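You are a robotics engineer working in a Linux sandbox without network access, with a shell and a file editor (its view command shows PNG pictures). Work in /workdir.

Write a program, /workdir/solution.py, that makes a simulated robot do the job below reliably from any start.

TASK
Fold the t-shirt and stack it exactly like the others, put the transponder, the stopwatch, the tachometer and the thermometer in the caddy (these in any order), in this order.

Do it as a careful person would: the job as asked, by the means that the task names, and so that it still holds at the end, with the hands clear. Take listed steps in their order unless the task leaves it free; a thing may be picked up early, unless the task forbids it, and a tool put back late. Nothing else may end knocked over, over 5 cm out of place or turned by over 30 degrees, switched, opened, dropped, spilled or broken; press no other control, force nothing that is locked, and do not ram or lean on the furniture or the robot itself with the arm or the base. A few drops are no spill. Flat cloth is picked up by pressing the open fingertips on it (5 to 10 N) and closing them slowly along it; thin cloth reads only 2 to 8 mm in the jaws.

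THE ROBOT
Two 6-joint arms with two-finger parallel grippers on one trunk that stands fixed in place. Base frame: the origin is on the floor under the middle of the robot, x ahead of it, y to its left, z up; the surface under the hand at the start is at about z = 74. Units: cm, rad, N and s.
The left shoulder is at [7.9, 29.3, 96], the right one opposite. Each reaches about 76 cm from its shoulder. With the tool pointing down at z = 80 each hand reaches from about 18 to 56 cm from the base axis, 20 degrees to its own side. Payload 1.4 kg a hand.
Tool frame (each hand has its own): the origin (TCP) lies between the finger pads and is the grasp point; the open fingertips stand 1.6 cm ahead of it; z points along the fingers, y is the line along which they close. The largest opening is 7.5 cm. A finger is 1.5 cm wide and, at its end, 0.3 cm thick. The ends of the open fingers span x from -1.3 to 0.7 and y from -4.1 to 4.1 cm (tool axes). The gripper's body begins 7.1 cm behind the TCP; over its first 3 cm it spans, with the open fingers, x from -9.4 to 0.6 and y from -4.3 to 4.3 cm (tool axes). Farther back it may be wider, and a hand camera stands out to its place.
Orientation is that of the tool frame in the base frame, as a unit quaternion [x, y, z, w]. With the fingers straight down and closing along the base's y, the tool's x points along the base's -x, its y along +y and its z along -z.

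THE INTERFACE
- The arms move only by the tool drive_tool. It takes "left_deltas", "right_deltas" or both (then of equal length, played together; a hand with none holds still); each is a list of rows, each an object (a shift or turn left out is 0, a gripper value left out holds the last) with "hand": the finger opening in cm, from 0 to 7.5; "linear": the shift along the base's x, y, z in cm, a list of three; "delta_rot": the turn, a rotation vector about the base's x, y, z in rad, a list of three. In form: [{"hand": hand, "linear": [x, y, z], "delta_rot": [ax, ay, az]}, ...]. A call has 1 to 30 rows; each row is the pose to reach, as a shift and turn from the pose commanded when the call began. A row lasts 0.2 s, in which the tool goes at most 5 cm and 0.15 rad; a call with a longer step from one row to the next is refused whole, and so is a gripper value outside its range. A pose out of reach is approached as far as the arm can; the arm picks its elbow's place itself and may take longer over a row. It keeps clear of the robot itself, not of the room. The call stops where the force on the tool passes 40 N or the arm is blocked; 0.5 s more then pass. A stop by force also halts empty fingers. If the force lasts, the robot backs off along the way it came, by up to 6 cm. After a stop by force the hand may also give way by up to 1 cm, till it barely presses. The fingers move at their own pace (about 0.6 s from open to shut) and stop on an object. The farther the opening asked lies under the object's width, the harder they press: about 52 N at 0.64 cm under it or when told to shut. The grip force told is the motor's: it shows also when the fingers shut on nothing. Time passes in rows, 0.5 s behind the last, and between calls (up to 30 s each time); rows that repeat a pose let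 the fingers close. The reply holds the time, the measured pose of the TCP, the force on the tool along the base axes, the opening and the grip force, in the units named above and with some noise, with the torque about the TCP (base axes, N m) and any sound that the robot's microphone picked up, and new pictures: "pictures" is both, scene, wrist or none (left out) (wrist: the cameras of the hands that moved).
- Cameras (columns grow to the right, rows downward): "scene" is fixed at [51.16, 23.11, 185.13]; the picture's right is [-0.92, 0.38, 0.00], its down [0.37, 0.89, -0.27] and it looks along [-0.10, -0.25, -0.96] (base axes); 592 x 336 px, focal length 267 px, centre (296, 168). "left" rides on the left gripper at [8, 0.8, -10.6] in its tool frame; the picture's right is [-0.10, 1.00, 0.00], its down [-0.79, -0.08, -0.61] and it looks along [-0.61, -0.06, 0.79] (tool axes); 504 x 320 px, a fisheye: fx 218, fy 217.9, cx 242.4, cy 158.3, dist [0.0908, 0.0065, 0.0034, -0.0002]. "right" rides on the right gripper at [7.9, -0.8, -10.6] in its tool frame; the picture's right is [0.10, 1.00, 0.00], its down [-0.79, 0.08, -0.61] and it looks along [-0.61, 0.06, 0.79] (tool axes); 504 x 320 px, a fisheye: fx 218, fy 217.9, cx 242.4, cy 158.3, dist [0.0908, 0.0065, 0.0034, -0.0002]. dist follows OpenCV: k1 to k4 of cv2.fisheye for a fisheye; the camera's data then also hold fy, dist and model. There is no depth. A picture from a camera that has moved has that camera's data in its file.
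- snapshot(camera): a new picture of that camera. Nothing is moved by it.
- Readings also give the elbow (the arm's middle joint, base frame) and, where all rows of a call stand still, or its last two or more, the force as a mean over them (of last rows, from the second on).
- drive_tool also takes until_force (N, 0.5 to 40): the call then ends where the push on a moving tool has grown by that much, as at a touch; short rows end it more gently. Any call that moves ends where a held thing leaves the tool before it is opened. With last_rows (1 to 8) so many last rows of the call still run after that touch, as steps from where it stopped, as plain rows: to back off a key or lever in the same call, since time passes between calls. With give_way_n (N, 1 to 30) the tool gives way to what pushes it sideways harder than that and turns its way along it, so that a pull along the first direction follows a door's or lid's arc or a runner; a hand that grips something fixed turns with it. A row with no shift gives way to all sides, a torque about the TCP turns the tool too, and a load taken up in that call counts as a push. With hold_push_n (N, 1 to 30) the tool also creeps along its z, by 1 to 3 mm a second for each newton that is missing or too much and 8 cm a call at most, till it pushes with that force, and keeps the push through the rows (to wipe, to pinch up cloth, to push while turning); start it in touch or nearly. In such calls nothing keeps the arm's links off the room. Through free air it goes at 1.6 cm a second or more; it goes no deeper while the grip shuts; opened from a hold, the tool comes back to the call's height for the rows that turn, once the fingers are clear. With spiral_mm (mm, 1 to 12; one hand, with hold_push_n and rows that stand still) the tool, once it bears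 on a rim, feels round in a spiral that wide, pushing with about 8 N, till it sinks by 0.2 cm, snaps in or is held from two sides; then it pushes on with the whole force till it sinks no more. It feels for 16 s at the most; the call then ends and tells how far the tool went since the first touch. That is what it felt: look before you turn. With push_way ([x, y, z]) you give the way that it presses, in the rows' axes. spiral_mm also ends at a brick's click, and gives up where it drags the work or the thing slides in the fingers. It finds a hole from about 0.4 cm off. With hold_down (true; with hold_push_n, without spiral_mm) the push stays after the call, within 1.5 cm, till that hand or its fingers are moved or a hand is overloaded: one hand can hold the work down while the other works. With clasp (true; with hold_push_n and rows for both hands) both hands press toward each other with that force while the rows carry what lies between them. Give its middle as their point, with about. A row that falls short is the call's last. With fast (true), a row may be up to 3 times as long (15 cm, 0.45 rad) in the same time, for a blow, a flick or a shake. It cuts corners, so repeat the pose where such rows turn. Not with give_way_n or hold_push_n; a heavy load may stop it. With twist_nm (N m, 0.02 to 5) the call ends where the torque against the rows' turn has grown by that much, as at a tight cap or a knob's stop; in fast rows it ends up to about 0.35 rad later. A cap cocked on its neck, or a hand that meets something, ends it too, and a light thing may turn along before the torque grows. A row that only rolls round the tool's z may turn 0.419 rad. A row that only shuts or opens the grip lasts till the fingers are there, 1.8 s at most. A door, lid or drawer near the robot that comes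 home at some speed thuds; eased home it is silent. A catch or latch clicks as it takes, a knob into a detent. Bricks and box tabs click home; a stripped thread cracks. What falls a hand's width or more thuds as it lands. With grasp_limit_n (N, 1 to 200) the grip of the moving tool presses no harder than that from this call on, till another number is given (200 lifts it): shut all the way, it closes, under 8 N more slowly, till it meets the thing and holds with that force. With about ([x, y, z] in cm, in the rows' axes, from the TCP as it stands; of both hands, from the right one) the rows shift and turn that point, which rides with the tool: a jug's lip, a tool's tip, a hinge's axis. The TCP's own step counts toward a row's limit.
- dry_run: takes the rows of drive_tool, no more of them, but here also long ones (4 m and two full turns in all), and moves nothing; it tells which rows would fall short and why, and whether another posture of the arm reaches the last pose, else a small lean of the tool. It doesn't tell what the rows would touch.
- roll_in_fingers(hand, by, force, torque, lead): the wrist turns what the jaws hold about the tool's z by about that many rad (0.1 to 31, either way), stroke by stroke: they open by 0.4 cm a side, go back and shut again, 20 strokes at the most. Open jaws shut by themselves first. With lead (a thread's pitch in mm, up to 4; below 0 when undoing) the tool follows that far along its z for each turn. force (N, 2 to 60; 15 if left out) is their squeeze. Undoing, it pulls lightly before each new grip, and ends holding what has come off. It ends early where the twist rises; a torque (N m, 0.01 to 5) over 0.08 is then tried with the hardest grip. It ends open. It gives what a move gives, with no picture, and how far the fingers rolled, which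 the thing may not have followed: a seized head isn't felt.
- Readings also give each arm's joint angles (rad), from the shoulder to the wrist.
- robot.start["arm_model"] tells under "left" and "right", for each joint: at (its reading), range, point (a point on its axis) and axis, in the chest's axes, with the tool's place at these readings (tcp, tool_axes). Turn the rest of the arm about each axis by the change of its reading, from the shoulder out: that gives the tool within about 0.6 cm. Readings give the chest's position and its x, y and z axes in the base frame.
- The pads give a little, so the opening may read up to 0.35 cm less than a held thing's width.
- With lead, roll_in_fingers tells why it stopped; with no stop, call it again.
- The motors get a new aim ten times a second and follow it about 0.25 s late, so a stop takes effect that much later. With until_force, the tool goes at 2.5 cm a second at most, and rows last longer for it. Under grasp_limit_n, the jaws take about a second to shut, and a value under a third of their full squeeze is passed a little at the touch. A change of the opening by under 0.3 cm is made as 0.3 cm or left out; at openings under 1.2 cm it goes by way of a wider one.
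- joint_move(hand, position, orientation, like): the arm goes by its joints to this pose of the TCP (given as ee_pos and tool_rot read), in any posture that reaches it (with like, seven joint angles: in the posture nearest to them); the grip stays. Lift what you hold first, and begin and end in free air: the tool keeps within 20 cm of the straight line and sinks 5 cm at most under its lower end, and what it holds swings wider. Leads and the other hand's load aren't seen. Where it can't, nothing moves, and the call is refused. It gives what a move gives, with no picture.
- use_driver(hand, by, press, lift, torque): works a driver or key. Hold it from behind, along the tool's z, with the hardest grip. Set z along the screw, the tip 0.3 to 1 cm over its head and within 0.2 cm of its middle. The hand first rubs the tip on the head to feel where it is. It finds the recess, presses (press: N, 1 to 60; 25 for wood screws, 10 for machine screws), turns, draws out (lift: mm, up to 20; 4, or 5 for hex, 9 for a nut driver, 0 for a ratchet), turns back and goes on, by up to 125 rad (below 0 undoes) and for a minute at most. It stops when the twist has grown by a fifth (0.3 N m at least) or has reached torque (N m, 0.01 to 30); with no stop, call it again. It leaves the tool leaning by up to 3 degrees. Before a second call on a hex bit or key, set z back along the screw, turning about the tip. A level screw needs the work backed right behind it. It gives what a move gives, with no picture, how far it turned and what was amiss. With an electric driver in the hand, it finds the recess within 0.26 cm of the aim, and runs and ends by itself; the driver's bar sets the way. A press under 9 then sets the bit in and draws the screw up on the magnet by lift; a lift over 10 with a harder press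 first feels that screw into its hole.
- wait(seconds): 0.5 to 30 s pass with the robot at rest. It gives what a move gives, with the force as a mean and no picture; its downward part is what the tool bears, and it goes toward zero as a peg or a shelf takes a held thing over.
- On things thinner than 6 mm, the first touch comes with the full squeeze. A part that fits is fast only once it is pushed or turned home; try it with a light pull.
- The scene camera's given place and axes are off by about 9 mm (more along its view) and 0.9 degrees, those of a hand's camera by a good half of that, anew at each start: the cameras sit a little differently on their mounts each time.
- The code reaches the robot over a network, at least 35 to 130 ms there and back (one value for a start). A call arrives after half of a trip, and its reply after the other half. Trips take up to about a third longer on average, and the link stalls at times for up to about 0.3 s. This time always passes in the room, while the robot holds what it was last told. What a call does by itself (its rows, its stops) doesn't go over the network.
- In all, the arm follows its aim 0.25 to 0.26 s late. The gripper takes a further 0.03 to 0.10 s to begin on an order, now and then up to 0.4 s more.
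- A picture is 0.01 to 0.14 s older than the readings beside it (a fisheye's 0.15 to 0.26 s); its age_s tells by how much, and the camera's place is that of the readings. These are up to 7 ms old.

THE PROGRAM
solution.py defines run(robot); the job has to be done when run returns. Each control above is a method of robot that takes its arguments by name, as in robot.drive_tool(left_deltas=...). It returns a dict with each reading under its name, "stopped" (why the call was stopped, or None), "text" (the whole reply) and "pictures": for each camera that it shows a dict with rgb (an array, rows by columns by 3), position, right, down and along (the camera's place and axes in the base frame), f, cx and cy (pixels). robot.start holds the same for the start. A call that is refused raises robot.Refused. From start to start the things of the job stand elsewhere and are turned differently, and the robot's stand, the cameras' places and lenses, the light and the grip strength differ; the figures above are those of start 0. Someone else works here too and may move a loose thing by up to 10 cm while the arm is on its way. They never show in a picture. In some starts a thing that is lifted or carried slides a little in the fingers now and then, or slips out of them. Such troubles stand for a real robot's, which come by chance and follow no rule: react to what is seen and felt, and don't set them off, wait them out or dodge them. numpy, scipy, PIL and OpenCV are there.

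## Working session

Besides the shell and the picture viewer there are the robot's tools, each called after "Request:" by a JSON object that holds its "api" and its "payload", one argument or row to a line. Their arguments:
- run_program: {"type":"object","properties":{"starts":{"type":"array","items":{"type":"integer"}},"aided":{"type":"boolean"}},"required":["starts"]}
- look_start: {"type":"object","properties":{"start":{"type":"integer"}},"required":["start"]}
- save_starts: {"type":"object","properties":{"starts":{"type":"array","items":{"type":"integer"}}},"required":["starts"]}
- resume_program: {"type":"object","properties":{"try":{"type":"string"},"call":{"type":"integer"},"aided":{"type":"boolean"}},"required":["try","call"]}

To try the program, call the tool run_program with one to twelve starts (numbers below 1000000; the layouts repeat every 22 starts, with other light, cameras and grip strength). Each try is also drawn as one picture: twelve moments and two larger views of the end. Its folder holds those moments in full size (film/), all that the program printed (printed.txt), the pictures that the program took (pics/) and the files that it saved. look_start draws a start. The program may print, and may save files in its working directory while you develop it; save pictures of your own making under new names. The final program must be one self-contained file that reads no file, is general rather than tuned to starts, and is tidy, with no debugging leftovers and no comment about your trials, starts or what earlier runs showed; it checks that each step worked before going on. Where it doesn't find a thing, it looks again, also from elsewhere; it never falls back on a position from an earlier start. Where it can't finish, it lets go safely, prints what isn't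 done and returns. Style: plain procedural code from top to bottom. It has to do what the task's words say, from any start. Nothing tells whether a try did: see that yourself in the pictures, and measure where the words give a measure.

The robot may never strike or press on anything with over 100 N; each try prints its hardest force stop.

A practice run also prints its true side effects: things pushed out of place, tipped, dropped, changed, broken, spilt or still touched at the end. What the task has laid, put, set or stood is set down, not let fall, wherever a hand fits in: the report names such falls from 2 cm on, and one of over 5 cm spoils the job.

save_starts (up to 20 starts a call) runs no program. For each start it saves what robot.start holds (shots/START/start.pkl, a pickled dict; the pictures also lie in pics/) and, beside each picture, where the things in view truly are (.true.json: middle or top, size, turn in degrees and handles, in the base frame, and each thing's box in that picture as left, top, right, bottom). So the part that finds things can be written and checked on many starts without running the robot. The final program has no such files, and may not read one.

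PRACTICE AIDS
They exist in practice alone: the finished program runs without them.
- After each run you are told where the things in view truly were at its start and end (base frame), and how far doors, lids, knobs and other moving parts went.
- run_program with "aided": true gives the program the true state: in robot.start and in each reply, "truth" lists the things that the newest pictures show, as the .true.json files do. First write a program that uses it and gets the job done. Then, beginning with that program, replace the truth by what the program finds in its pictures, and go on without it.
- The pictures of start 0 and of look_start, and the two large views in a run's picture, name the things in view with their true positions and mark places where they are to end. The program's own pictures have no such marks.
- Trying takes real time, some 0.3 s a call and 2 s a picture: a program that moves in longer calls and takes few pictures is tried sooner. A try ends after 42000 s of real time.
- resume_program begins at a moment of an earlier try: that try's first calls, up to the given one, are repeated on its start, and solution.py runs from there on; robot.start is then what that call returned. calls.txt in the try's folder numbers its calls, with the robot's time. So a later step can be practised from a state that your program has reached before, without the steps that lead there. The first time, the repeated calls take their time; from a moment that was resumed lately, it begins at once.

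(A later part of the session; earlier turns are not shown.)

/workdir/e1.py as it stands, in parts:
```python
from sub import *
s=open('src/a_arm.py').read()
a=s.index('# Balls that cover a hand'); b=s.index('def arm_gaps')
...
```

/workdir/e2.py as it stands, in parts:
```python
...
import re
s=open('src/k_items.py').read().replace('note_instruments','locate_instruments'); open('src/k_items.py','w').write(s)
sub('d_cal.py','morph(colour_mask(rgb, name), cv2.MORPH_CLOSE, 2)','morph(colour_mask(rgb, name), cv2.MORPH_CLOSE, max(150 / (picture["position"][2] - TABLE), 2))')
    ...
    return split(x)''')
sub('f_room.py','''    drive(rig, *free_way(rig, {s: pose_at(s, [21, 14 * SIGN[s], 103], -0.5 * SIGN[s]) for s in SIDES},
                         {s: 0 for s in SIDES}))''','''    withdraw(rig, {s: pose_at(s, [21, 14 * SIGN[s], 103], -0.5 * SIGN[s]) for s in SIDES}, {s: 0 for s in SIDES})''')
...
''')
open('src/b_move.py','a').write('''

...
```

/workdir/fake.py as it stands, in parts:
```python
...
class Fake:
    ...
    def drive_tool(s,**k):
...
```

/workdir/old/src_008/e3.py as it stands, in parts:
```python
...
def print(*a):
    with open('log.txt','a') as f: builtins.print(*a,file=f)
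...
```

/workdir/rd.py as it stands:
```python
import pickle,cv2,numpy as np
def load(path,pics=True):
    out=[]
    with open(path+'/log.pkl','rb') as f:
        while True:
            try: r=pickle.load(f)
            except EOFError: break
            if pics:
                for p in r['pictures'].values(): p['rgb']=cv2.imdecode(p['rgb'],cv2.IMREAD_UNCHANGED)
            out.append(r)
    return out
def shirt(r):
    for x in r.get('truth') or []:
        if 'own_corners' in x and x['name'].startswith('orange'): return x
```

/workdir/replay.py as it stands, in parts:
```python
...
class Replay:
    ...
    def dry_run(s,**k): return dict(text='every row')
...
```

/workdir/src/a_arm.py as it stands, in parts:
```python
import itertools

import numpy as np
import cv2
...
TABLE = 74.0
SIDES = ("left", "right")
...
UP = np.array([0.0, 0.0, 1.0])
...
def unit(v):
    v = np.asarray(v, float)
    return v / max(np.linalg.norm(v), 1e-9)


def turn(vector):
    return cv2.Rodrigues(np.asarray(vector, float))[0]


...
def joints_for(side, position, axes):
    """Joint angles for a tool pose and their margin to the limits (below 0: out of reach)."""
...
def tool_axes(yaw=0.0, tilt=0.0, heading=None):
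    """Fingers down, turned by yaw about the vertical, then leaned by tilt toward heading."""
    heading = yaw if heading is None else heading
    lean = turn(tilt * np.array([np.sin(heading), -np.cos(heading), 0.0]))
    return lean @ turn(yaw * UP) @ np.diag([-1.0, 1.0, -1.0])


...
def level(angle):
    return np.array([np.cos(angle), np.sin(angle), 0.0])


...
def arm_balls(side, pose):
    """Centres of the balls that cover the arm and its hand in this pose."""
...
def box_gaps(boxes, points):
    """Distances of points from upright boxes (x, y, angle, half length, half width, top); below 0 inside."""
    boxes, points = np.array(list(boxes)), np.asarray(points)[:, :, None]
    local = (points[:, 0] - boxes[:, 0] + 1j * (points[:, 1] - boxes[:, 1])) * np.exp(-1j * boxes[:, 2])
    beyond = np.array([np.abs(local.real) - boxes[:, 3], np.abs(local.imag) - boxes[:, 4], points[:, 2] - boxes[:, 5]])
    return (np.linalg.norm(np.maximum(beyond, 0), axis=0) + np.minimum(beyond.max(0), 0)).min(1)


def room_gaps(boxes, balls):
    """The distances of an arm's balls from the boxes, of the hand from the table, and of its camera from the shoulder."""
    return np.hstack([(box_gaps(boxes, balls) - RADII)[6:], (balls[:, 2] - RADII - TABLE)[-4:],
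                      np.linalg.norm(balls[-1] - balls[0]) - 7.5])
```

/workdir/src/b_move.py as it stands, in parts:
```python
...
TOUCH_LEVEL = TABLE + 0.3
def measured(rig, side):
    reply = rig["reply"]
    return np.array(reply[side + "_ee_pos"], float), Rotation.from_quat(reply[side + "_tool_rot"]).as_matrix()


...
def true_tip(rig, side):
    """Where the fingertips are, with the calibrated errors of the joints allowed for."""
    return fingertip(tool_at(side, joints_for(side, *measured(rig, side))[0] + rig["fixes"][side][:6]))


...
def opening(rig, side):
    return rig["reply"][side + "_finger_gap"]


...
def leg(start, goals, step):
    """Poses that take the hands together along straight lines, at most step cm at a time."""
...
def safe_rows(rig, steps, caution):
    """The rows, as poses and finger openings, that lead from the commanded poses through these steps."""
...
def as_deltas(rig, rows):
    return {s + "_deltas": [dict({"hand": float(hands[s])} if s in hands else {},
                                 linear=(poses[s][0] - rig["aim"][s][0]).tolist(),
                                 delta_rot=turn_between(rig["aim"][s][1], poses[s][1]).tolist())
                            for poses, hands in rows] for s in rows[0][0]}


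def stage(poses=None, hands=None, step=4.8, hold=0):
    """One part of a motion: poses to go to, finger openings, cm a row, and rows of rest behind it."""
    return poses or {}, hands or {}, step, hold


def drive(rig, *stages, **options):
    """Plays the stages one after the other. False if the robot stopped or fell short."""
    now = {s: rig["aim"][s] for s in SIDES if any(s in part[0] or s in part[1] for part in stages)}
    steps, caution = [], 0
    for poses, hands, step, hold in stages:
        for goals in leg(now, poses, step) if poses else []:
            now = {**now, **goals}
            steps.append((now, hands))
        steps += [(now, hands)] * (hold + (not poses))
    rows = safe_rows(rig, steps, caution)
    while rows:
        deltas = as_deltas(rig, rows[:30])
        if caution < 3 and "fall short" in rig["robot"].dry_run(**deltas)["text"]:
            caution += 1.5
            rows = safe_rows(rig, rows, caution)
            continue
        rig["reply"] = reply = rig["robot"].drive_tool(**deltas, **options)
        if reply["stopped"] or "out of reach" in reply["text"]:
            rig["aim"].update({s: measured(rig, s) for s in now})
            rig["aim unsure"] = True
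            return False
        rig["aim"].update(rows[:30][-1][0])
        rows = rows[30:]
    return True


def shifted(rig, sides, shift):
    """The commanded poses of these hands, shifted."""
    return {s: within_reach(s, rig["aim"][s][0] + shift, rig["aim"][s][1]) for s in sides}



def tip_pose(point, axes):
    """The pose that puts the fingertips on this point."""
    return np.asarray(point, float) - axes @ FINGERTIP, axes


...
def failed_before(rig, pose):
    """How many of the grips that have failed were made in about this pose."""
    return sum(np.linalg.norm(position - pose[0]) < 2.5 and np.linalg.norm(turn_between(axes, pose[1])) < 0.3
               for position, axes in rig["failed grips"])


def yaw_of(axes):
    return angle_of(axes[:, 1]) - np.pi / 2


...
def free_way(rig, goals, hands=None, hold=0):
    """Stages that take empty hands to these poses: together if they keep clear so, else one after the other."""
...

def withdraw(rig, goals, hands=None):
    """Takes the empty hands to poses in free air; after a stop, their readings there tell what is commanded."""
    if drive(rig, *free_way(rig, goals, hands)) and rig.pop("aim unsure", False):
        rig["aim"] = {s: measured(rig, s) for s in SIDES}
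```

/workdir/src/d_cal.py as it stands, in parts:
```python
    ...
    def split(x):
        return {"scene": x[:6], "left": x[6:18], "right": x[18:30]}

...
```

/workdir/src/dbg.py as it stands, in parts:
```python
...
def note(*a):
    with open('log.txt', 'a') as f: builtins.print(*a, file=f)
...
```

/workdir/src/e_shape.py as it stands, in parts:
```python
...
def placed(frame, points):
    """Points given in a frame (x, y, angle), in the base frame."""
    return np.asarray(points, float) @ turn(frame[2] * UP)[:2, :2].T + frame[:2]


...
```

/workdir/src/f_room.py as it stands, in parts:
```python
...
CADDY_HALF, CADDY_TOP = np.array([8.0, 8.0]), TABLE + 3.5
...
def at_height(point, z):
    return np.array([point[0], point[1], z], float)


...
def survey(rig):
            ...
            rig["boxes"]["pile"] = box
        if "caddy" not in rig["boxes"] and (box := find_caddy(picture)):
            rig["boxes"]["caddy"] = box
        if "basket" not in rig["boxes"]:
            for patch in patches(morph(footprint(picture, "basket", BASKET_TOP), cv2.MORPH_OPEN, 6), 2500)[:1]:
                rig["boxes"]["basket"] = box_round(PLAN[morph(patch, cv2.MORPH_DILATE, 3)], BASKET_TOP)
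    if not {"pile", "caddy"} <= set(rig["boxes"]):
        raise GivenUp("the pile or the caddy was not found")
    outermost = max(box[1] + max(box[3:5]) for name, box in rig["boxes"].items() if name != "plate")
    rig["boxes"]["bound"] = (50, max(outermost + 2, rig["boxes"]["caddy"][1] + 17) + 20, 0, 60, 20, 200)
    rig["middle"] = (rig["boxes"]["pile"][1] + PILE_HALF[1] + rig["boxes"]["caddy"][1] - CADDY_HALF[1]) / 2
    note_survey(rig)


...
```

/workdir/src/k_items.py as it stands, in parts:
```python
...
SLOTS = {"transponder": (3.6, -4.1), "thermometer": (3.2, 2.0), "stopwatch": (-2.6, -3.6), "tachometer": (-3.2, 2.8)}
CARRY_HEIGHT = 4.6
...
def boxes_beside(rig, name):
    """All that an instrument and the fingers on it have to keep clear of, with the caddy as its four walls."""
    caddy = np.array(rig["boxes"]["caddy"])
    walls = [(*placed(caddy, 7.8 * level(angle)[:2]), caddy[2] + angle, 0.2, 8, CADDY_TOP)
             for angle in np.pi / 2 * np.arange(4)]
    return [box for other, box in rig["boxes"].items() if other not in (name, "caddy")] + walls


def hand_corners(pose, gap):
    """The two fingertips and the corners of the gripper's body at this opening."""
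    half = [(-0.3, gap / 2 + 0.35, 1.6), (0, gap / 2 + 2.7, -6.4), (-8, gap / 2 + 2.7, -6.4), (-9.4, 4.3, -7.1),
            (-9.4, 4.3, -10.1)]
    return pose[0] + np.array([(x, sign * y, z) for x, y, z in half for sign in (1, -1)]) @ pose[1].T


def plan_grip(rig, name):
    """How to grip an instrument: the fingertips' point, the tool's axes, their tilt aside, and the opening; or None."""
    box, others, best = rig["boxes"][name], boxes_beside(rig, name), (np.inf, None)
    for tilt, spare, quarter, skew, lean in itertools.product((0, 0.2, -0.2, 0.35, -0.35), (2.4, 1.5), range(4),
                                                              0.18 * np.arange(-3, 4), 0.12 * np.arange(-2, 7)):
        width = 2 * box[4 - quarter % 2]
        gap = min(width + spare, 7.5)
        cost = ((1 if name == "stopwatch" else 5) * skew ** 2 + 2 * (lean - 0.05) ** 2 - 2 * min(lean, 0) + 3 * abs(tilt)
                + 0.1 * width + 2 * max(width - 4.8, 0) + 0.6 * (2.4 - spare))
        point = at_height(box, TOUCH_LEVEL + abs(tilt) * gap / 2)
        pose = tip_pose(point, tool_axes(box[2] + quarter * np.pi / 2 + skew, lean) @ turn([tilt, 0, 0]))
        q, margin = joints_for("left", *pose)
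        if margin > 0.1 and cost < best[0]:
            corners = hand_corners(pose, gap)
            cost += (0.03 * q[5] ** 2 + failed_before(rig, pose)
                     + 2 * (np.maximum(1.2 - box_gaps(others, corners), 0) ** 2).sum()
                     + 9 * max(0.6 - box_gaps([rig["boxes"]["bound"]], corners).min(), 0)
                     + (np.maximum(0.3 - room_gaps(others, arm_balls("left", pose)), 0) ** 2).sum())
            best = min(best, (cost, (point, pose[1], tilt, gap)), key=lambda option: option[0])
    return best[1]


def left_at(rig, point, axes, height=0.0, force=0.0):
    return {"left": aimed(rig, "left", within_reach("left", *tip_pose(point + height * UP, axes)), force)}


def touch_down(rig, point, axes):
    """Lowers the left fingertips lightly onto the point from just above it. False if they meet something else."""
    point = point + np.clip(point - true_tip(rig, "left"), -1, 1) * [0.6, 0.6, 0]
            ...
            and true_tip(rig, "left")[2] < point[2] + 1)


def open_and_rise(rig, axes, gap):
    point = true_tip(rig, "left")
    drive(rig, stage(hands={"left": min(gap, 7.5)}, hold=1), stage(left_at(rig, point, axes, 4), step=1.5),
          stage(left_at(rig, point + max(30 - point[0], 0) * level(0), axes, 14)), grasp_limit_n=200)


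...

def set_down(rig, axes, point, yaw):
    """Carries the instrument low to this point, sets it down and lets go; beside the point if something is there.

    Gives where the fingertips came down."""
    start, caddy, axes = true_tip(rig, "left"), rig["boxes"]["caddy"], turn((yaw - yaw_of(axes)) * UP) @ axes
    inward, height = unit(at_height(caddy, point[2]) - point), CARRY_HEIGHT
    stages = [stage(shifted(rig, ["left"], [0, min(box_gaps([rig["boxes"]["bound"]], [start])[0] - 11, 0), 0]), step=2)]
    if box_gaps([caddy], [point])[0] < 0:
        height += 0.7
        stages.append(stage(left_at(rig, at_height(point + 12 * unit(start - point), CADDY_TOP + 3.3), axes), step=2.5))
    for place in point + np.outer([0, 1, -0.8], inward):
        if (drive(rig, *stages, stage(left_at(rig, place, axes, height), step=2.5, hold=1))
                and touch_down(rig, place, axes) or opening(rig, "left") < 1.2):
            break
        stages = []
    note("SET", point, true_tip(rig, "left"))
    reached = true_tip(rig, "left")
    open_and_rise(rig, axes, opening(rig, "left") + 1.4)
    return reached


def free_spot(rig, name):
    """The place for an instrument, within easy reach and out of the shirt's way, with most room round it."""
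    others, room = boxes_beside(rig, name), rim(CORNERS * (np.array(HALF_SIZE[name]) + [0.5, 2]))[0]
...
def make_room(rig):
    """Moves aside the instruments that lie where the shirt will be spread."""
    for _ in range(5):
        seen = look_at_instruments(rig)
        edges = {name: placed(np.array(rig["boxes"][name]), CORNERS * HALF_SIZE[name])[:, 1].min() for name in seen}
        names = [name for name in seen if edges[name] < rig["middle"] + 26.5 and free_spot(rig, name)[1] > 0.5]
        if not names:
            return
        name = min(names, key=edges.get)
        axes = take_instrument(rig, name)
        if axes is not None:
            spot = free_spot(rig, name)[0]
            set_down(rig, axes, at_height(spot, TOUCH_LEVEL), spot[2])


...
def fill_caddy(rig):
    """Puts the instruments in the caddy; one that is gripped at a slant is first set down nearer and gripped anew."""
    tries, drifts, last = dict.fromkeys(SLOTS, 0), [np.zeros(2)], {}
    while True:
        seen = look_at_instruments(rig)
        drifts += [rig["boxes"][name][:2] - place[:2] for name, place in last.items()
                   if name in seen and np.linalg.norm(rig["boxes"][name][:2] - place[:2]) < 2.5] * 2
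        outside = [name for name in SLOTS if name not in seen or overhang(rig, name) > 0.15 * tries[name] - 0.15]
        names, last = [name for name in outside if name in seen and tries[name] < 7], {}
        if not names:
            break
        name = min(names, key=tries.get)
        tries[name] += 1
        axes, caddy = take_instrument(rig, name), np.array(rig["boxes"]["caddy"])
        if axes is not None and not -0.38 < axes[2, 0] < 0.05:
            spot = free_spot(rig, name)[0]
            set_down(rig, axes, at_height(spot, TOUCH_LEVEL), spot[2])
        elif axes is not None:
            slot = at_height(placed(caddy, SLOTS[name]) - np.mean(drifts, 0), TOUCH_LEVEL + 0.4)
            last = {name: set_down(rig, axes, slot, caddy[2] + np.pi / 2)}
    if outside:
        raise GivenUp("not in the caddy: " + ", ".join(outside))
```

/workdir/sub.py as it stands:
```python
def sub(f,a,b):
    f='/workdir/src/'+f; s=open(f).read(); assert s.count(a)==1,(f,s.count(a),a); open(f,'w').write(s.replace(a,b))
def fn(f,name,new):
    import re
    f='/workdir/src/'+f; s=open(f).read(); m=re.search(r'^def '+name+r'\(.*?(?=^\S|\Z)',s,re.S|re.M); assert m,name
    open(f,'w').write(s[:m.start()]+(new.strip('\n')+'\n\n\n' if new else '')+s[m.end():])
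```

View /workdir/v/s.png

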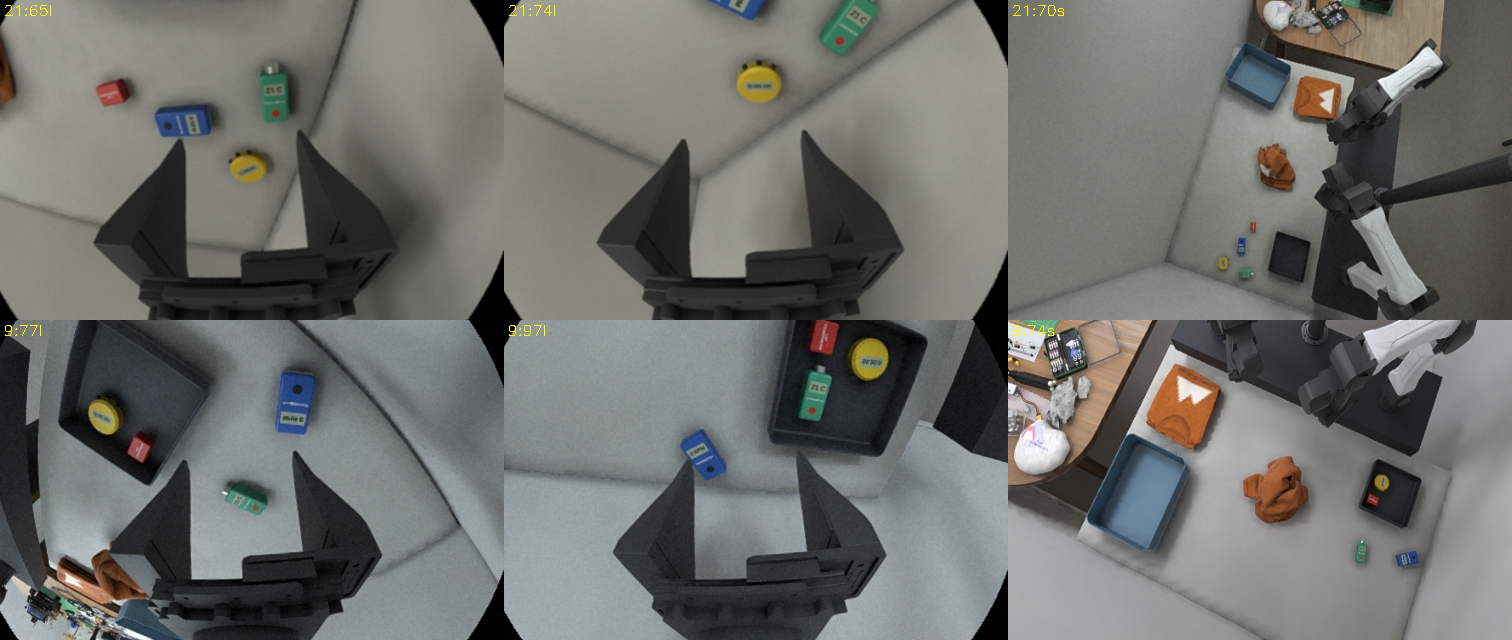

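```bash
cd /workdir; cat > lg.sh <<'E'
# lg.sh run start from to
awk -v a=$3 -v b=$4 '{if (substr($1,1,1)=="#") n=substr($1,2)+0; if (n>=a && n<=b) print}' runs/$1_start$2/log.txt | grep -v "settle $" | sed 's/real=[0-9]* //; s/fill_caddy\///; s/make_room\///; s/spread_shirt\///; s/; the commanded.*//; s/  */ /g; s/\[ /[/g' | cut -c1-${5:-190}
E
sh lg.sh 016 8 16 18; sh lg.sh 016 8 35 38; sh lg.sh 016 8 69 77; sh lg.sh 016 8 104 108; echo; sh lg.sh 016 4 29 40; sh lg.sh 016 4 186 196; grep -c settle runs/016_start8/log.txt; python3 view5.py 016 3 504 8:73l,104l,122l 4:29l,38s,193s
```

```text
#16 t=None survey 
#17 t=17.8 survey L[47.1 19.3 86.8] F[-1 1 -2] g0.0/38 R[29.9 -39.7 93.8] F[0 0 0] g0.0/37 !! ['stopped in row 9 (left hand): the arm was blocked
#35 t=49.4 take_instrument L[61.2 23.5 80. ] F[-7 1 -1] g5.2/0 
#36 t=51.4 take_instrument/touch_down L[61.4 23.3 75.9] F[-1 0 1] g5.2/0 
#37 t=54.1 take_instrument L[61.3 23.2 75.5] F[0 0 1] g0.0/17 
#38 t=56.8 take_instrument/open_and_rise L[60.5 23.6 88.2] F[10 -2 0] g5.24/0 
#69 t=None look_at_instruments 
ITEMS sto[46.9 40.9]e[-0.4 -0.1]a-3t0 tac[46.8 31.9]e[-0.3 -0.1]a-0t0 the[67.3 31.1]e[-0.1 0.5]a3t0 tra[30.4 28.7]e[-0.3 -0.1]a3t0 cad[27.8 32.1]e[-0.4 0.4]a1t0
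#70 t=116.2 take_instrument L[62.2 28.1 84.8] F[3 -1 0] g7.48/0 
#73 t=None take_instrument 
ITEMS GRIP True [0.4, 0.06, -0.91] -0.09 0.35 the[67.2 30.4]e[-0.2 -0.2]a-0t0
#74 t=121.0 take_instrument L[65.3 30.6 79.9] F[6 1 -1] g5.17/0 
#75 t=123.0 take_instrument/touch_down L[65.6 30.6 75.5] F[-8 -1 1] g5.17/0 
#76 t=125.6 take_instrument L[66.3 30.6 76.4] F[0 -1 0] g0.0/19 
#77 t=128.6 take_instrument/open_and_rise L[66. 30.7 90.4] F[8 1 0] g5.17/0 
#104 t=None take_instrument 
ITEMS GRIP True [0.33, -0.1, -0.94] -3.14 -0.35 the[68.1 30.6]e[0. -0.1]a1t0
#105 t=181.3 take_instrument L[66.5 30.9 80. ] F[9 1 0] g5.24/0 
#106 t=183.3 take_instrument/touch_down L[66.3 30.8 75.6] F[0 1 0] g5.24/0 
#107 t=186.2 take_instrument L[66.6 30.9 75.8] F[-1 0 0] g0.0/20 
#108 t=189.0 take_instrument/open_and_rise L[66.2 31. 88.5] F[-5 0 -2] g5.2/0 

#29 t=None take_instrument 
ITEMS GRIP True [0.48, 0.3, -0.83] -1.57 0 tra[65.6 21.1]e[1.3 -0.8]a89t0
#30 t=41.5 take_instrument L[65.1 20.6 80.4] F[-7 2 1] g5.81/0 
#31 t=43.6 take_instrument/touch_down L[65.1 20.4 76.7] F[1 0 4] g5.77/0 
#32 t=46.1 take_instrument L[65.2 20.2 76.6] F[-3 1 3] g2.59/28 
#33 t=47.6 take_instrument L[65.2 20.3 80.8] F[-5 2 0] g2.55/28 
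#34 t=49.8 set_down L[56.3 26.2 80.5] F[3 0 0] g2.55/28 
#35 t=51.9 set_down/touch_down L[56.2 26.2 76.7] F[-2 0 6] g2.55/28 
SET [56.6 26.2 74.3] [56.8 26.2 75.1]
#36 t=53.4 set_down/open_and_rise L[56.3 26.2 76.9] F[-2 0 1] g3.95/0 !! ["left hand out of reach, approached as far as the arm can: row 1 (row 1: the arm can't take that pose from this post
#37 t=56.1 look_at_instruments/overview/withdraw L[19.8 13.9 100.9] F[0 0 -3] g2.52/58 R[21.2 -14.1 103.1] F[2 0 1] g0.0/40 
#38 t=None look_at_instruments 
#39 t=58.5 look_at_instruments L[24.5 28.4 96.4] F[-1 0 1] g7.49/0 !! ['heard: thud, thud']
#186 t=269.2 take_instrument L[42.7 31.4 80.1] F[0 0 0] g5.81/0 
#187 t=271.3 take_instrument/touch_down L[42.6 31.6 75.8] F[-2 -1 2] g5.81/0 
#188 t=273.5 take_instrument L[42.7 31.6 75.8] F[0 0 1] g3.43/28 
#189 t=274.7 take_instrument L[42.5 31.6 80. ] F[3 1 -1] g3.43/28 
#190 t=276.8 set_down L[34.8 33.3 82.1] F[0 0 -1] g0.53/0 !! ['stopped in row 5 (left hand): the held thing left the tool
SET [25. 35.4 74.7] [34.8 32.9 80.6]
#191 t=279.4 set_down/open_and_rise L[34.9 33.3 95.9] F[-1 0 -2] g1.89/0 
#192 t=283.1 look_at_instruments/overview/withdraw L[21. 14.1 103. ] F[2 0 1] g0.0/44 R[20.9 -14. 103. ] F[1 0 0] g0.0/40 
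#193 t=None look_at_instruments 
#194 t=285.5 look_at_instruments L[25. 28.1 96.1] F[0 0 1] g7.46/0 
#196 t=None look_at_instruments 
44
```

View /workdir/v/s.png

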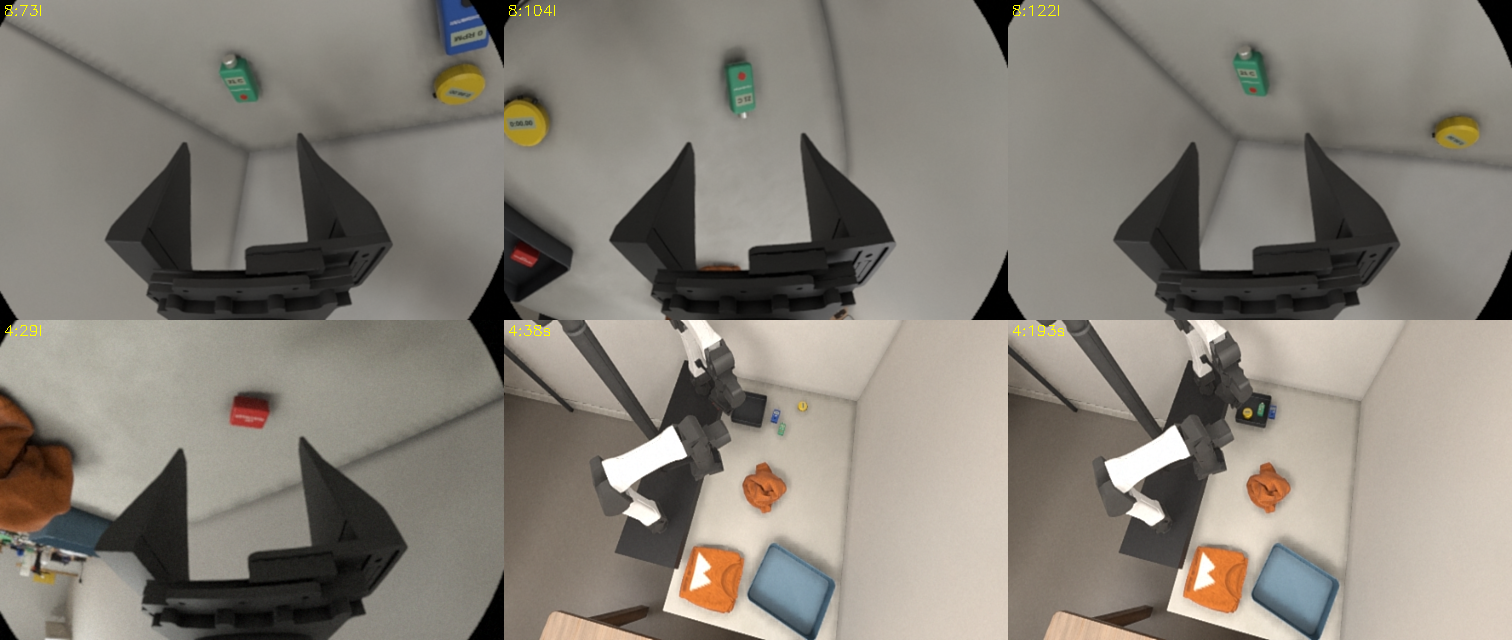

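```bash
cd /workdir; sh lg.sh 016 4 241 284 230 | grep -v "t=None\|look_at_instruments L"; grep -h "out of reach" runs/016_start*/log.txt | cut -c100-400 | head -5; python3 - <<'E'
import sys; sys.path.insert(0,'/workdir')
from rd import load
L=load('/workdir/runs/016_start4',False); print(L[36]['text'][-420:]); print(L[35]['left_joint angles'])
E
```

```text
ITEMS GRIP True [0.0, 0.0, -1.0] -3.14 0 tac[38.4 32.1]e[0.2 -0.4]a0t0
#243 t=345.7 take_instrument L[38.9 31.8 80.3] F[-1 0 2] g5.77/0 
#244 t=347.8 take_instrument/touch_down L[38.3 31.9 76.1] F[-2 0 2] g5.77/0 
#245 t=353.6 take_instrument L[38.2 31.9 76.1] F[0 0 3] g3.67/28 
#246 t=354.9 take_instrument L[38.8 31.9 80.1] F[3 -1 -4] g3.67/28 
#247 t=361.5 set_down L[24.3 35.9 81.1] F[2 0 -4] g3.67/28 
#248 t=363.7 set_down/touch_down L[25.9 36.1 76.4] F[-2 0 2] g3.67/29 
SET [25. 35.4 74.7] [26.1 35.6 74.9]
#249 t=366.2 set_down/open_and_rise L[29.9 35.8 90.2] F[3 2 -1] g5.08/0 
#250 t=369.9 look_at_instruments/overview/withdraw L[21.1 14.1 103. ] F[2 0 1] g0.0/44 R[20.9 -14. 103. ] F[-1 0 0] g0.0/40 
ITEMS sto[39.5 36.7]e[0.8 -0.9]a-9t0 tac[26.8 34.1]e[0.7 -0.7]a-0t0 the[32.9 33.7]e[0.8 -0.7]a1t0 cad[36.6 34.7]e[0.7 -0.6]a-1t0
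#269 t=393.8 take_instrument L[26.9 34.4 84.9] F[2 1 0] g7.49/0 
#272 t=396.5 take_instrument L[26.6 34.5 88.5] F[2 0 -2] g7.49/0 
ITEMS GRIP True [0.0, 0.0, -1.0] 0.0 0 tac[27. 35.2]e[0.9 0.4]a2t0
#275 t=400.5 take_instrument L[26.9 35.6 80. ] F[0 -1 0] g5.81/0 
#276 t=402.5 take_instrument/touch_down L[26.9 35.8 76.2] F[-2 1 7] g5.77/0 
#277 t=408.4 take_instrument L[27. 35.7 76.1] F[-3 0 5] g3.67/28 
#278 t=409.7 take_instrument L[26.1 35.3 80. ] F[-1 0 -6] g3.64/26 
#279 t=412.2 set_down L[31.8 38.9 81.2] F[-3 -1 -3] g3.64/26 !! ['the left forearm leant on something, up to 8 N']
#280 t=414.1 set_down/touch_down L[32.7 39.4 77.8] F[0 0 -1] g3.64/26 !! ['the left forearm leant on something, up to 23 N', 'stopped in row 7 (left hand): the arm was blocked (hand on something outside)
#281 t=415.4 set_down L[32.6 38.9 80.7] F[2 1 -4] g3.64/26 
#282 t=417.7 set_down/touch_down L[34.2 38.9 76.3] F[-1 0 2] g3.67/26 
SET [32.8 39.1 74.7] [34.2 38.4 74.8]
#283 t=420.2 set_down/open_and_rise L[34.1 38.7 90. ] F[-1 0 0] g5.08/0 
#284 t=423.7 look_at_instruments/overview/withdraw L[21. 14.2 102.8] F[-3 2 -3] g0.0/44 R[21. -13.9 103. ] F[0 0 0] g0.0/39 
and out of reach, approached as far as the arm can: row 4 (row 4: joint 4 at its end (1 is at the shoulder); short by 0.3 cm and 0.017 rad)']
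ft hand out of reach, approached as far as the arm can: row 1 (row 1: the arm can't take that pose from this posture; short by 0.0 cm and 0.052 rad)"]
: [-0.249, 0.968, 0.01, 0.012]
right_ft_force: [1.5, 0.4, 0.3]
right_wrist_torque: [-0.01, -0.04, 0.06]
right_finger_gap: 0.0
right_finger_force: 39.6
right_joint angles: [0.754, -0.045, 0.0, 1.663, 1.494, 1.566, 0.251]
right_elbow: [6.61, -29.52, 122.4]
left joints allow a turn about the tool's z of: [2.094, -2.094]
chest position: [-0.01, -0.01, 96.01]
chest axes: [[1.0, 0.0, 0.0], [0.0, 1.0, 0.0], [0.0, 0.0, 1.0]]
[0.093, 0.777, 0.0, 1.726, 0.017, 1.616, -0.005]
```

```bash
cd /workdir; cat > /tmp/p3.py <<'E'
import sys; sys.path.insert(0,'/workdir')
from sub import *
sub('a_arm.py','import itertools\n','import itertools\nimport re\n')
sub('f_room.py','for name, box in rig["boxes"].items() if name != "plate")','for name, box in rig["boxes"].items() if name not in ("plate", "bound"))')
fn('b_move.py','drive','''
def drive(rig, *stages, **options):
    """Plays the stages one after the other, going on where the arm merely lags. False if it met or lost something."""
    now = {s: rig["aim"][s] for s in SIDES if any(s in part[0] or s in part[1] for part in stages)}
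    steps, caution = [], 0
    for poses, hands, step, hold in stages:
        for goals in leg(now, poses, step) if poses else []:
            now = {**now, **goals}
            steps.append((now, hands))
        steps += [(now, hands)] * (hold + (not poses))
    rows, hitches = safe_rows(rig, steps, caution), 0
    while rows:
        deltas = as_deltas(rig, rows[:30])
        if caution < 3 and "fall short" in rig["robot"].dry_run(**deltas)["text"]:
            caution += 1.5
            rows = safe_rows(rig, rows, caution)
            continue
        rig["reply"] = reply = rig["robot"].drive_tool(**deltas, **options)
        if not reply["stopped"] and "out of reach" not in reply["text"]:
            rig["aim"].update(rows[:30][-1][0])
            rows = rows[30:]
            continue
        if reply["stopped"]:
            rig["aim"].update({s: measured(rig, s) for s in now})
        rig["aim unsure"], hitches = True, hitches + 1
        last = re.search(r"row (\\d+)", reply["text"])
        if not last or hitches > 3 or re.search("on something|force on the tool|left the tool", reply["text"]):
            return False
        if not reply["stopped"]:
            rig["aim"].update(rows[int(last[1]) - 1][0])
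        rows = safe_rows(rig, rows[int(last[1]) - bool(reply["stopped"]):], caution)
    return True
''')
fn('b_move.py','withdraw','''
def withdraw(rig, goals, hands=None):
    """Takes the empty hands up and to poses in free air; after a stop, their readings there tell what is commanded."""
    low = [s for s in goals if measured(rig, s)[0][2] < TABLE + 9]
    if low:
        drive(rig, stage(shifted(rig, low, 9 * UP), step=2.5))
    if drive(rig, *free_way(rig, goals, hands)) and rig.pop("aim unsure", False):
        rig["aim"] = {s: measured(rig, s) for s in SIDES}
''')
fn('k_items.py','plan_grip','''
def plan_grip(rig, name):
    """How to grip an instrument: the fingertips' point, the tool's axes, their tilt aside, and the opening; or None."""
    box, others, best = rig["boxes"][name], boxes_beside(rig, name), (np.inf, None)
    for tilt, spare, quarter, skew, lean in itertools.product((0, 0.17, -0.17, 0.3, -0.3), (2.6, 1.5), range(4),
                                                              0.18 * np.arange(-4, 5), 0.12 * np.arange(-2, 7)):
        width = 2 * box[4 - quarter % 2]
        gap = min(width / np.cos(skew) + abs(skew) + spare, 7.5)
        cost = ((1 if name == "stopwatch" else 4) * skew ** 2 + 2 * (lean - 0.05) ** 2 - 2 * min(lean, 0) + 18 * tilt ** 2
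                + 0.1 * width + 2 * max(width - 4.8, 0) + 0.6 * (2.6 - spare))
        axes = tool_axes(box[2] + quarter * np.pi / 2 + skew, lean) @ turn([tilt, 0, 0])
        point = at_height(box, TOUCH_LEVEL + abs(tilt) * width / 2) + 1.5 * axes[2, 1] * axes[:, 1] * [1, 1, 0]
        pose = tip_pose(point, axes)
        q, margin = joints_for("left", *pose)
        if margin > 0.1 and cost < best[0]:
            corners = np.vstack([hand_corners(pose, gap), hand_corners(pose, width)[:2]])
            cost += (0.03 * q[5] ** 2 + 3 * max(0.75 - q[2], 0) + failed_before(rig, pose)
                     + 3 * (np.maximum(1.2 - box_gaps(others, corners), 0) ** 2).sum()
                     + 9 * max(0.6 - box_gaps([rig["boxes"]["bound"]], corners).min(), 0)
                     + 2 * (np.maximum(0.8 - room_gaps(others, arm_balls("left", pose)), 0) ** 2).sum())
            best = min(best, (cost, (point, axes, tilt, gap)), key=lambda option: option[0])
    return best[1]
''')
fn('k_items.py','set_down','''
def set_down(rig, axes, point, yaw):
    """Carries the instrument low to this point and lowers it there, or just beside it. False if there is no room."""
    start, caddy, axes = true_tip(rig, "left"), rig["boxes"]["caddy"], turn((yaw - yaw_of(axes)) * UP) @ axes
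    inward, height = unit(at_height(caddy, point[2]) - point), CARRY_HEIGHT
    stages = [stage(shifted(rig, ["left"], [0, min(box_gaps([rig["boxes"]["bound"]], [start])[0] - 11, 0), 0]), step=2)]
    if box_gaps([caddy], [point])[0] < 0:
        height += 0.7
        stages.append(stage(left_at(rig, at_height(point + 12 * unit(start - point), CADDY_TOP + 3.3), axes), step=2.5))
    for place in point + np.outer([0, 1, -0.8], inward):
        if (drive(rig, *stages, stage(left_at(rig, place, axes, height), step=2.5, hold=1))
                and touch_down(rig, place, axes) or opening(rig, "left") < 1.2):
            note("SET", point, true_tip(rig, "left"))
            return True
        stages = []
    return False


def set_aside(rig, name, axes):
    spot = free_spot(rig, name)[0]
    set_down(rig, axes, at_height(spot, TOUCH_LEVEL), spot[2])
    open_and_rise(rig, opening(rig, "left") + 2)
''')
fn('k_items.py','open_and_rise','''
def open_and_rise(rig, gap):
    point, axes = true_tip(rig, "left"), rig["aim"]["left"][1]
    drive(rig, stage(hands={"left": min(gap, 7.5)}, hold=1), stage(shifted(rig, ["left"], 4.5 * UP), step=1.5),
          stage(left_at(rig, point + max(30 - point[0], 0) * level(0), axes, 14)), grasp_limit_n=200)
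''')
sub('k_items.py','    open_and_rise(rig, axes, gap)\n','    open_and_rise(rig, gap)\n')
sub('k_items.py','''        if axes is not None:
            spot = free_spot(rig, name)[0]
            set_down(rig, axes, at_height(spot, TOUCH_LEVEL), spot[2])
''','''        if axes is not None:
            set_aside(rig, name, axes)
''')
sub('k_items.py','''        if axes is not None and not -0.38 < axes[2, 0] < 0.05:
            spot = free_spot(rig, name)[0]
            set_down(rig, axes, at_height(spot, TOUCH_LEVEL), spot[2])
        elif axes is not None:
            slot = at_height(placed(caddy, SLOTS[name]) - np.mean(drifts, 0), TOUCH_LEVEL + 0.4)
            last = {name: set_down(rig, axes, slot, caddy[2] + np.pi / 2)}
''','''        if axes is None:
            continue
        slot = at_height(placed(caddy, SLOTS[name]) - np.mean(drifts, 0), TOUCH_LEVEL + 0.4)
        if -0.38 < axes[2, 0] < 0.05 and set_down(rig, axes, slot, caddy[2] + np.pi / 2):
            last = {name: true_tip(rig, "left")}
            open_and_rise(rig, opening(rig, "left") + 1.4)
        else:
            set_aside(rig, name, axes)
''')
s=open('/workdir/t8.py').read().replace("    return p\n","    return True\n"); open('/workdir/t8.py','w').write(s)
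E
python3 /tmp/p3.py; sh build.sh; timeout 500 python3 t8.py 2>&1 | sed 's/s-\?0t0 / /g' | cut -c1-200; grep -h "out of reach" runs/01[0-6]_start*/log.txt | grep -o "out of reach.*" | grep -i "command" | head -3;  grep -h "out of reach" runs/01[0-6]_start*/log.txt | wc -l
```

```text
0  the l34s0t0-> [51. 50.]  tra l0s-90t0-> [40. 50.] |  tra l0  the l8  sto l0  tac l0s-10t0 sim 117.4 5
1  the l20s0t0-> [43. 39.] |  tra l0  the l0  sto l0  tac l0 sim 102.8 5
2  the l20s0t0-> [51. 49.] |  tra l0  the l8  sto l0  tac l0 sim 100.2 3
3  the l0s-10t0-> [44. 51.]  tra l0s0t0-> [44. 37.] |  tra l0  the l0  sto l14  tac l0 sim 122.0 6
4  tra l34s0t0-> [57. 27.] |  tra l14  the l0  sto l8  tac l0 sim 99.8 5
5  the l14s0t0-> [50. 42.]  tra l0s-0t0-> [56. 50.] |  tra l20  the l0  sto l20  tac l8 sim 119.6 6
6  the l0s0t0-> [43. 37.]  tra l0s-0t0-> [50. 43.] |  tra l0  the l0  sto l8  tac l20 sim 116.8 6
7  the l8s-0t0-> [42. 54.]  tra l0s0t0-> [42. 44.] |  tra l0  the l0  sto l8  tac l0 sim 118.6 8
8  the l8s0t-0.17-> [55. 30.]  tra l0s0t0-> [56. 38.] |  tra l14  the l8  sto l0  tac l0 sim 120.6 6
9  the l20s0t0-> [55. 40.] |  tra l0  the l8  sto l0s-10t0  tac l0 sim 105.2 6
10  the l0s0t0-> [52. 45.]  tra l0s0t0-> [40. 59.] |  tra l0  the l8  sto l0  tac l42s17t-0.17-> [53. 46.]  tac l8 sim 137.2 8
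11  tra l0s0t0-> [51. 28.]  the l20s0t0-> [55. 36.] |  tra l0  the l8  sto l41s0t0-> [55. 28.]  tac l0  sto l8 sim 138.2 9
12  the l8s0t0-> [54. 34.]  tra l0s-0t0-> [53. 42.] |  tra l8  the l8  sto l0  tac l42s-17t0.17-> [55. 34.]  tac l8 sim 136.2 8
13  the l0s0t0-> [50. 28.]  tra l0s0t0-> [41. 28.] |  tra l0  the l0  sto l0  tac l27s0t0-> [55. 28.]  tac l8 sim 134.6 8
14  tra l14s0t0-> [44. 27.]  the l8s0t0.17-> [59. 27.] |  tra l0  the l14  sto l0  tac l0 sim 120.4 8
15  the l0s0t0-> [55. 32.] |  tra l0  the l8  sto l0  tac l14 sim 101.0 5
16  the l0s0t0-> [52. 42.] |  tra l0  the l8  sto l27s0t0-> [55. 38.]  tac l0  sto l8 sim 120.6 6
17  the l14s0t0-> [45. 48.]  tra l0s0t0-> [46. 29.] |  tra l0  the l0  sto l0  tac l8 sim 118.8 7
18  the l27s-10t0-> [53. 39.]  tra l0s0t0-> [44. 39.] |  tra l0  the l8  sto l0  tac l27s-10t0-> [55. 39.]  tac l8 sim 137.8 8
19 |  tra l0  the l14  sto l0  tac l14 sim 83.0 4
20  the l0s0t0-> [54. 27.] |  tra l0  the l8  sto l41s41t0-> [55. 38.]  tac l0  sto l8 sim 118.4 6
21  the l34s-10t0-> [45. 43.] |  tra l0  the l0  sto l14  tac l0 sim 106.2 5
out of reach, approached as far as the arm can: row 14 (row 14: the arm would meet the other arm; short by 1.3 cm and 0.035 rad)', 'stopped in row 15 (left hand): the arm was blocked (arm near the other arm); the commanded pose is now the measured one']
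out of reach, approached as far as the arm can: row 14 (row 14: the arm would meet the other arm; short by 1.2 cm and 0.035 rad)', 'stopped in row 15 (left hand): the arm was blocked (arm near the other arm); the commanded pose is now the measured one']
22
```

```bash
cd /workdir; python3 - <<'E'
import sys,glob,numpy as np; sys.path.insert(0,'/workdir')
from rd import load
for d in sorted(glob.glob('runs/01[056]_start*')):
    if 'out of reach' not in open(d+'/log.txt').read(): continue
    L=load(d,False); prev=None
    for r in L:
        if 'out of reach' in r['text']:
            ex=[l for l in r['text'].split('\n') if not l.startswith(('left_','right_','chest','t:')) and 'joints allow' not in l]
            s='left' if 'left hand out' in r['text'] else 'right'; D=r['args'][s+'_deltas']
            print(d[5:],r['n'],len(D),'dt',round(r['t']-prev['t'],1),'moved',np.round(np.subtract(r[s+'_ee_pos'],prev[s+'_ee_pos']),1),'asked',np.round(D[-1]['linear'],1),' | '.join(ex).replace('out of reach, approached as far as the arm can','OOR')[:330])
        if r.get('t'): prev=r
E
```

```text
010_start0 75 30 dt 2.6 moved [-0.7 -5.   9.7] asked [-30.3 -45.9  29.7] left hand OOR: row 5 (row 5: the arm would meet the other arm; short by 1.0 cm and 0.035 rad)
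010_start1 49 28 dt 5.2 moved [  1.9  26.5 -24.3] asked [  3.7  27.8 -27. ] right hand OOR: row 21 (row 21: the arm would meet the robot's body; short by 1.3 cm and 0.0 rad) | stops so far: 1, the hardest at 114 N
010_start3 39 4 dt 1.8 moved [ 2.8  1.8 10.7] asked [-0. -0. 13.] right hand OOR: row 4 (row 4: joint 4 at its end (1 is at the shoulder); short by 2.4 cm and 0.035 rad) | stops so far: 1
010_start3 40 10 dt 2.7 moved [-30.6 -34.4   7.2] asked [-28.5 -33.3   8. ] right hand OOR: row 10 (row 10: joint 4 at its end (1 is at the shoulder); short by 2.0 cm and 0.035 rad) | stops so far: 1
010_start5 28 30 dt 3.1 moved [-1.6  2.8 13.6] asked [ 4.8 13.9 40.4] left hand OOR: row 8 (row 8: the arm would meet the other arm; short by 1.0 cm and 0.07 rad) | right hand OOR: row 8 (row 8: the arm would meet the other arm; short by 2.8 cm and 0.14 rad)
010_start6 57 4 dt 2.0 moved [-0.5  0.2 10.2] asked [-0.  0. 13.] left hand OOR: row 4 (row 4: joint 4 at its end (1 is at the shoulder); short by 1.1 cm and 0.0 rad) | stops so far: 1
010_start7 74 25 dt 1.8 moved [-0.1 -3.1  7.8] asked [-29.8 -45.2  28.9] left hand OOR: row 4 (row 4: the arm would meet the other arm; short by 0.9 cm and 0.017 rad) | right hand OOR: row 4 (row 4: the arm would meet the other arm; short by 1.7 cm and 0.017 rad)
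010_start8 27 26 dt 4.2 moved [  4.5 -14.1 -13.4] asked [  3.8 -17.4 -27. ] left hand OOR: row 14 (row 14: the arm would meet the other arm; short by 1.1 cm and 0.035 rad) | right hand OOR: row 14 (row 14: the arm would meet the other arm; short by 2.1 cm and 0.07 rad)
010_start8 31 26 dt 4.1 moved [  3.9 -13.6 -13.3] asked [  3.7 -17.1 -26.8] left hand OOR: row 14 (row 14: the arm would meet the other arm; short by 1.5 cm and 0.035 rad) | right hand OOR: row 14 (row 14: the arm would meet the other arm; short by 2.4 cm and 0.07 rad)
010_start8 35 26 dt 4.3 moved [ 22.5  49.6 -13.5] asked [ 22.9  55.8 -27.5] right hand OOR: row 14 (row 14: the arm would meet the other arm; short by 1.3 cm and 0.035 rad) | stops so far: 1 | stopped in row 15 (left hand): the arm was blocked (arm near the other arm); the commanded pose is now the measured one
010_start8 39 26 dt 4.2 moved [  4.2 -14.2 -14. ] asked [  3.9 -17.5 -27.1] left hand OOR: row 14 (row 14: the arm would meet the other arm; short by 0.8 cm and 0.017 rad) | right hand OOR: row 14 (row 14: the arm would meet the other arm; short by 2.2 cm and 0.07 rad) | stops so far: 1
010_start8 43 26 dt 4.1 moved [  3.9 -13.5 -13.4] asked [  3.6 -17.  -26.8] left hand OOR: row 14 (row 14: the arm would meet the other arm; short by 1.3 cm and 0.035 rad) | right hand OOR: row 14 (row 14: the arm would meet the other arm; short by 2.3 cm and 0.07 rad) | stops so far: 1
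010_start8 47 26 dt 4.2 moved [  3.6 -13.6 -13.6] asked [  3.5 -17.  -27. ] left hand OOR: row 14 (row 14: the arm would meet the other arm; short by 1.2 cm and 0.035 rad) | right hand OOR: row 14 (row 14: the arm would meet the other arm; short by 2.2 cm and 0.07 rad) | stops so far: 1
010_start8 51 26 dt 4.2 moved [  3.7 -13.8 -13.3] asked [  3.4 -17.2 -26.8] left hand OOR: row 14 (row 14: the arm would meet the other arm; short by 1.2 cm and 0.035 rad) | right hand OOR: row 14 (row 14: the arm would meet the other arm; short by 2.1 cm and 0.07 rad) | stops so far: 1
010_start8 55 26 dt 4.2 moved [  3.9 -13.7 -13.5] asked [  3.7 -17.1 -26.9] left hand OOR: row 14 (row 14: the arm would meet the other arm; short by 1.4 cm and 0.035 rad) | right hand OOR: row 14 (row 14: the arm would meet the other arm; short by 2.2 cm and 0.07 rad) | stops so far: 1
010_start8 59 26 dt 4.3 moved [  3.7 -13.8 -13.7] asked [  3.6 -17.1 -26.9] left hand OOR: row 14 (row 14: the arm would meet the other arm; short by 1.0 cm and 0.035 rad) | right hand OOR: row 14 (row 14: the arm would meet the other arm; short by 2.1 cm and 0.07 rad) | stops so far: 1
010_start8 63 26 dt 4.3 moved [ 22.3  49.6 -13.1] asked [ 22.9  55.7 -27.3] right hand OOR: row 14 (row 14: the arm would meet the other arm; short by 1.2 cm and 0.035 rad) | stops so far: 2 | stopped in row 15 (left hand): the arm was blocked (arm near the other arm); the commanded pose is now the measured one
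010_start8 67 26 dt 4.3 moved [  4.2 -14.2 -13.8] asked [  3.9 -17.4 -27.1] left hand OOR: row 14 (row 14: the arm would meet the other arm; short by 0.9 cm and 0.017 rad) | right hand OOR: row 14 (row 14: the arm would meet the other arm; short by 2.2 cm and 0.07 rad) | stops so far: 2
010_start8 71 26 dt 4.3 moved [  3.9 -14.2 -13.5] asked [  3.7 -17.4 -26.8] left hand OOR: row 14 (row 14: the arm would meet the other arm; short by 1.0 cm and 0.017 rad) | right hand OOR: row 14 (row 14: the arm would meet the other arm; short by 2.1 cm and 0.052 rad) | stops so far: 2
010_start8 75 26 dt 4.2 moved [  3.7 -13.9 -13.6] asked [  3.6 -17.2 -26.9] left hand OOR: row 14 (row 14: the arm would meet the other arm; short by 1.0 cm and 0.035 rad) | right hand OOR: row 14 (row 14: the arm would meet the other arm; short by 2.2 cm and 0.07 rad) | stops so far: 2
016_start21 179 5 dt 3.0 moved [ 1.4 -3.3 -3.6] asked [ 2.2 -3.5 -3.2] left hand OOR: row 4 (row 4: joint 4 at its end (1 is at the shoulder); short by 0.3 cm and 0.017 rad) | stops so far: 5
016_start4 36 9 dt 1.5 moved [ 0.1 -0.   0.2] asked [ 1.3 -0.  15.8] left hand OOR: row 1 (row 1: the arm can't take that pose from this posture; short by 0.0 cm and 0.052 rad)
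```

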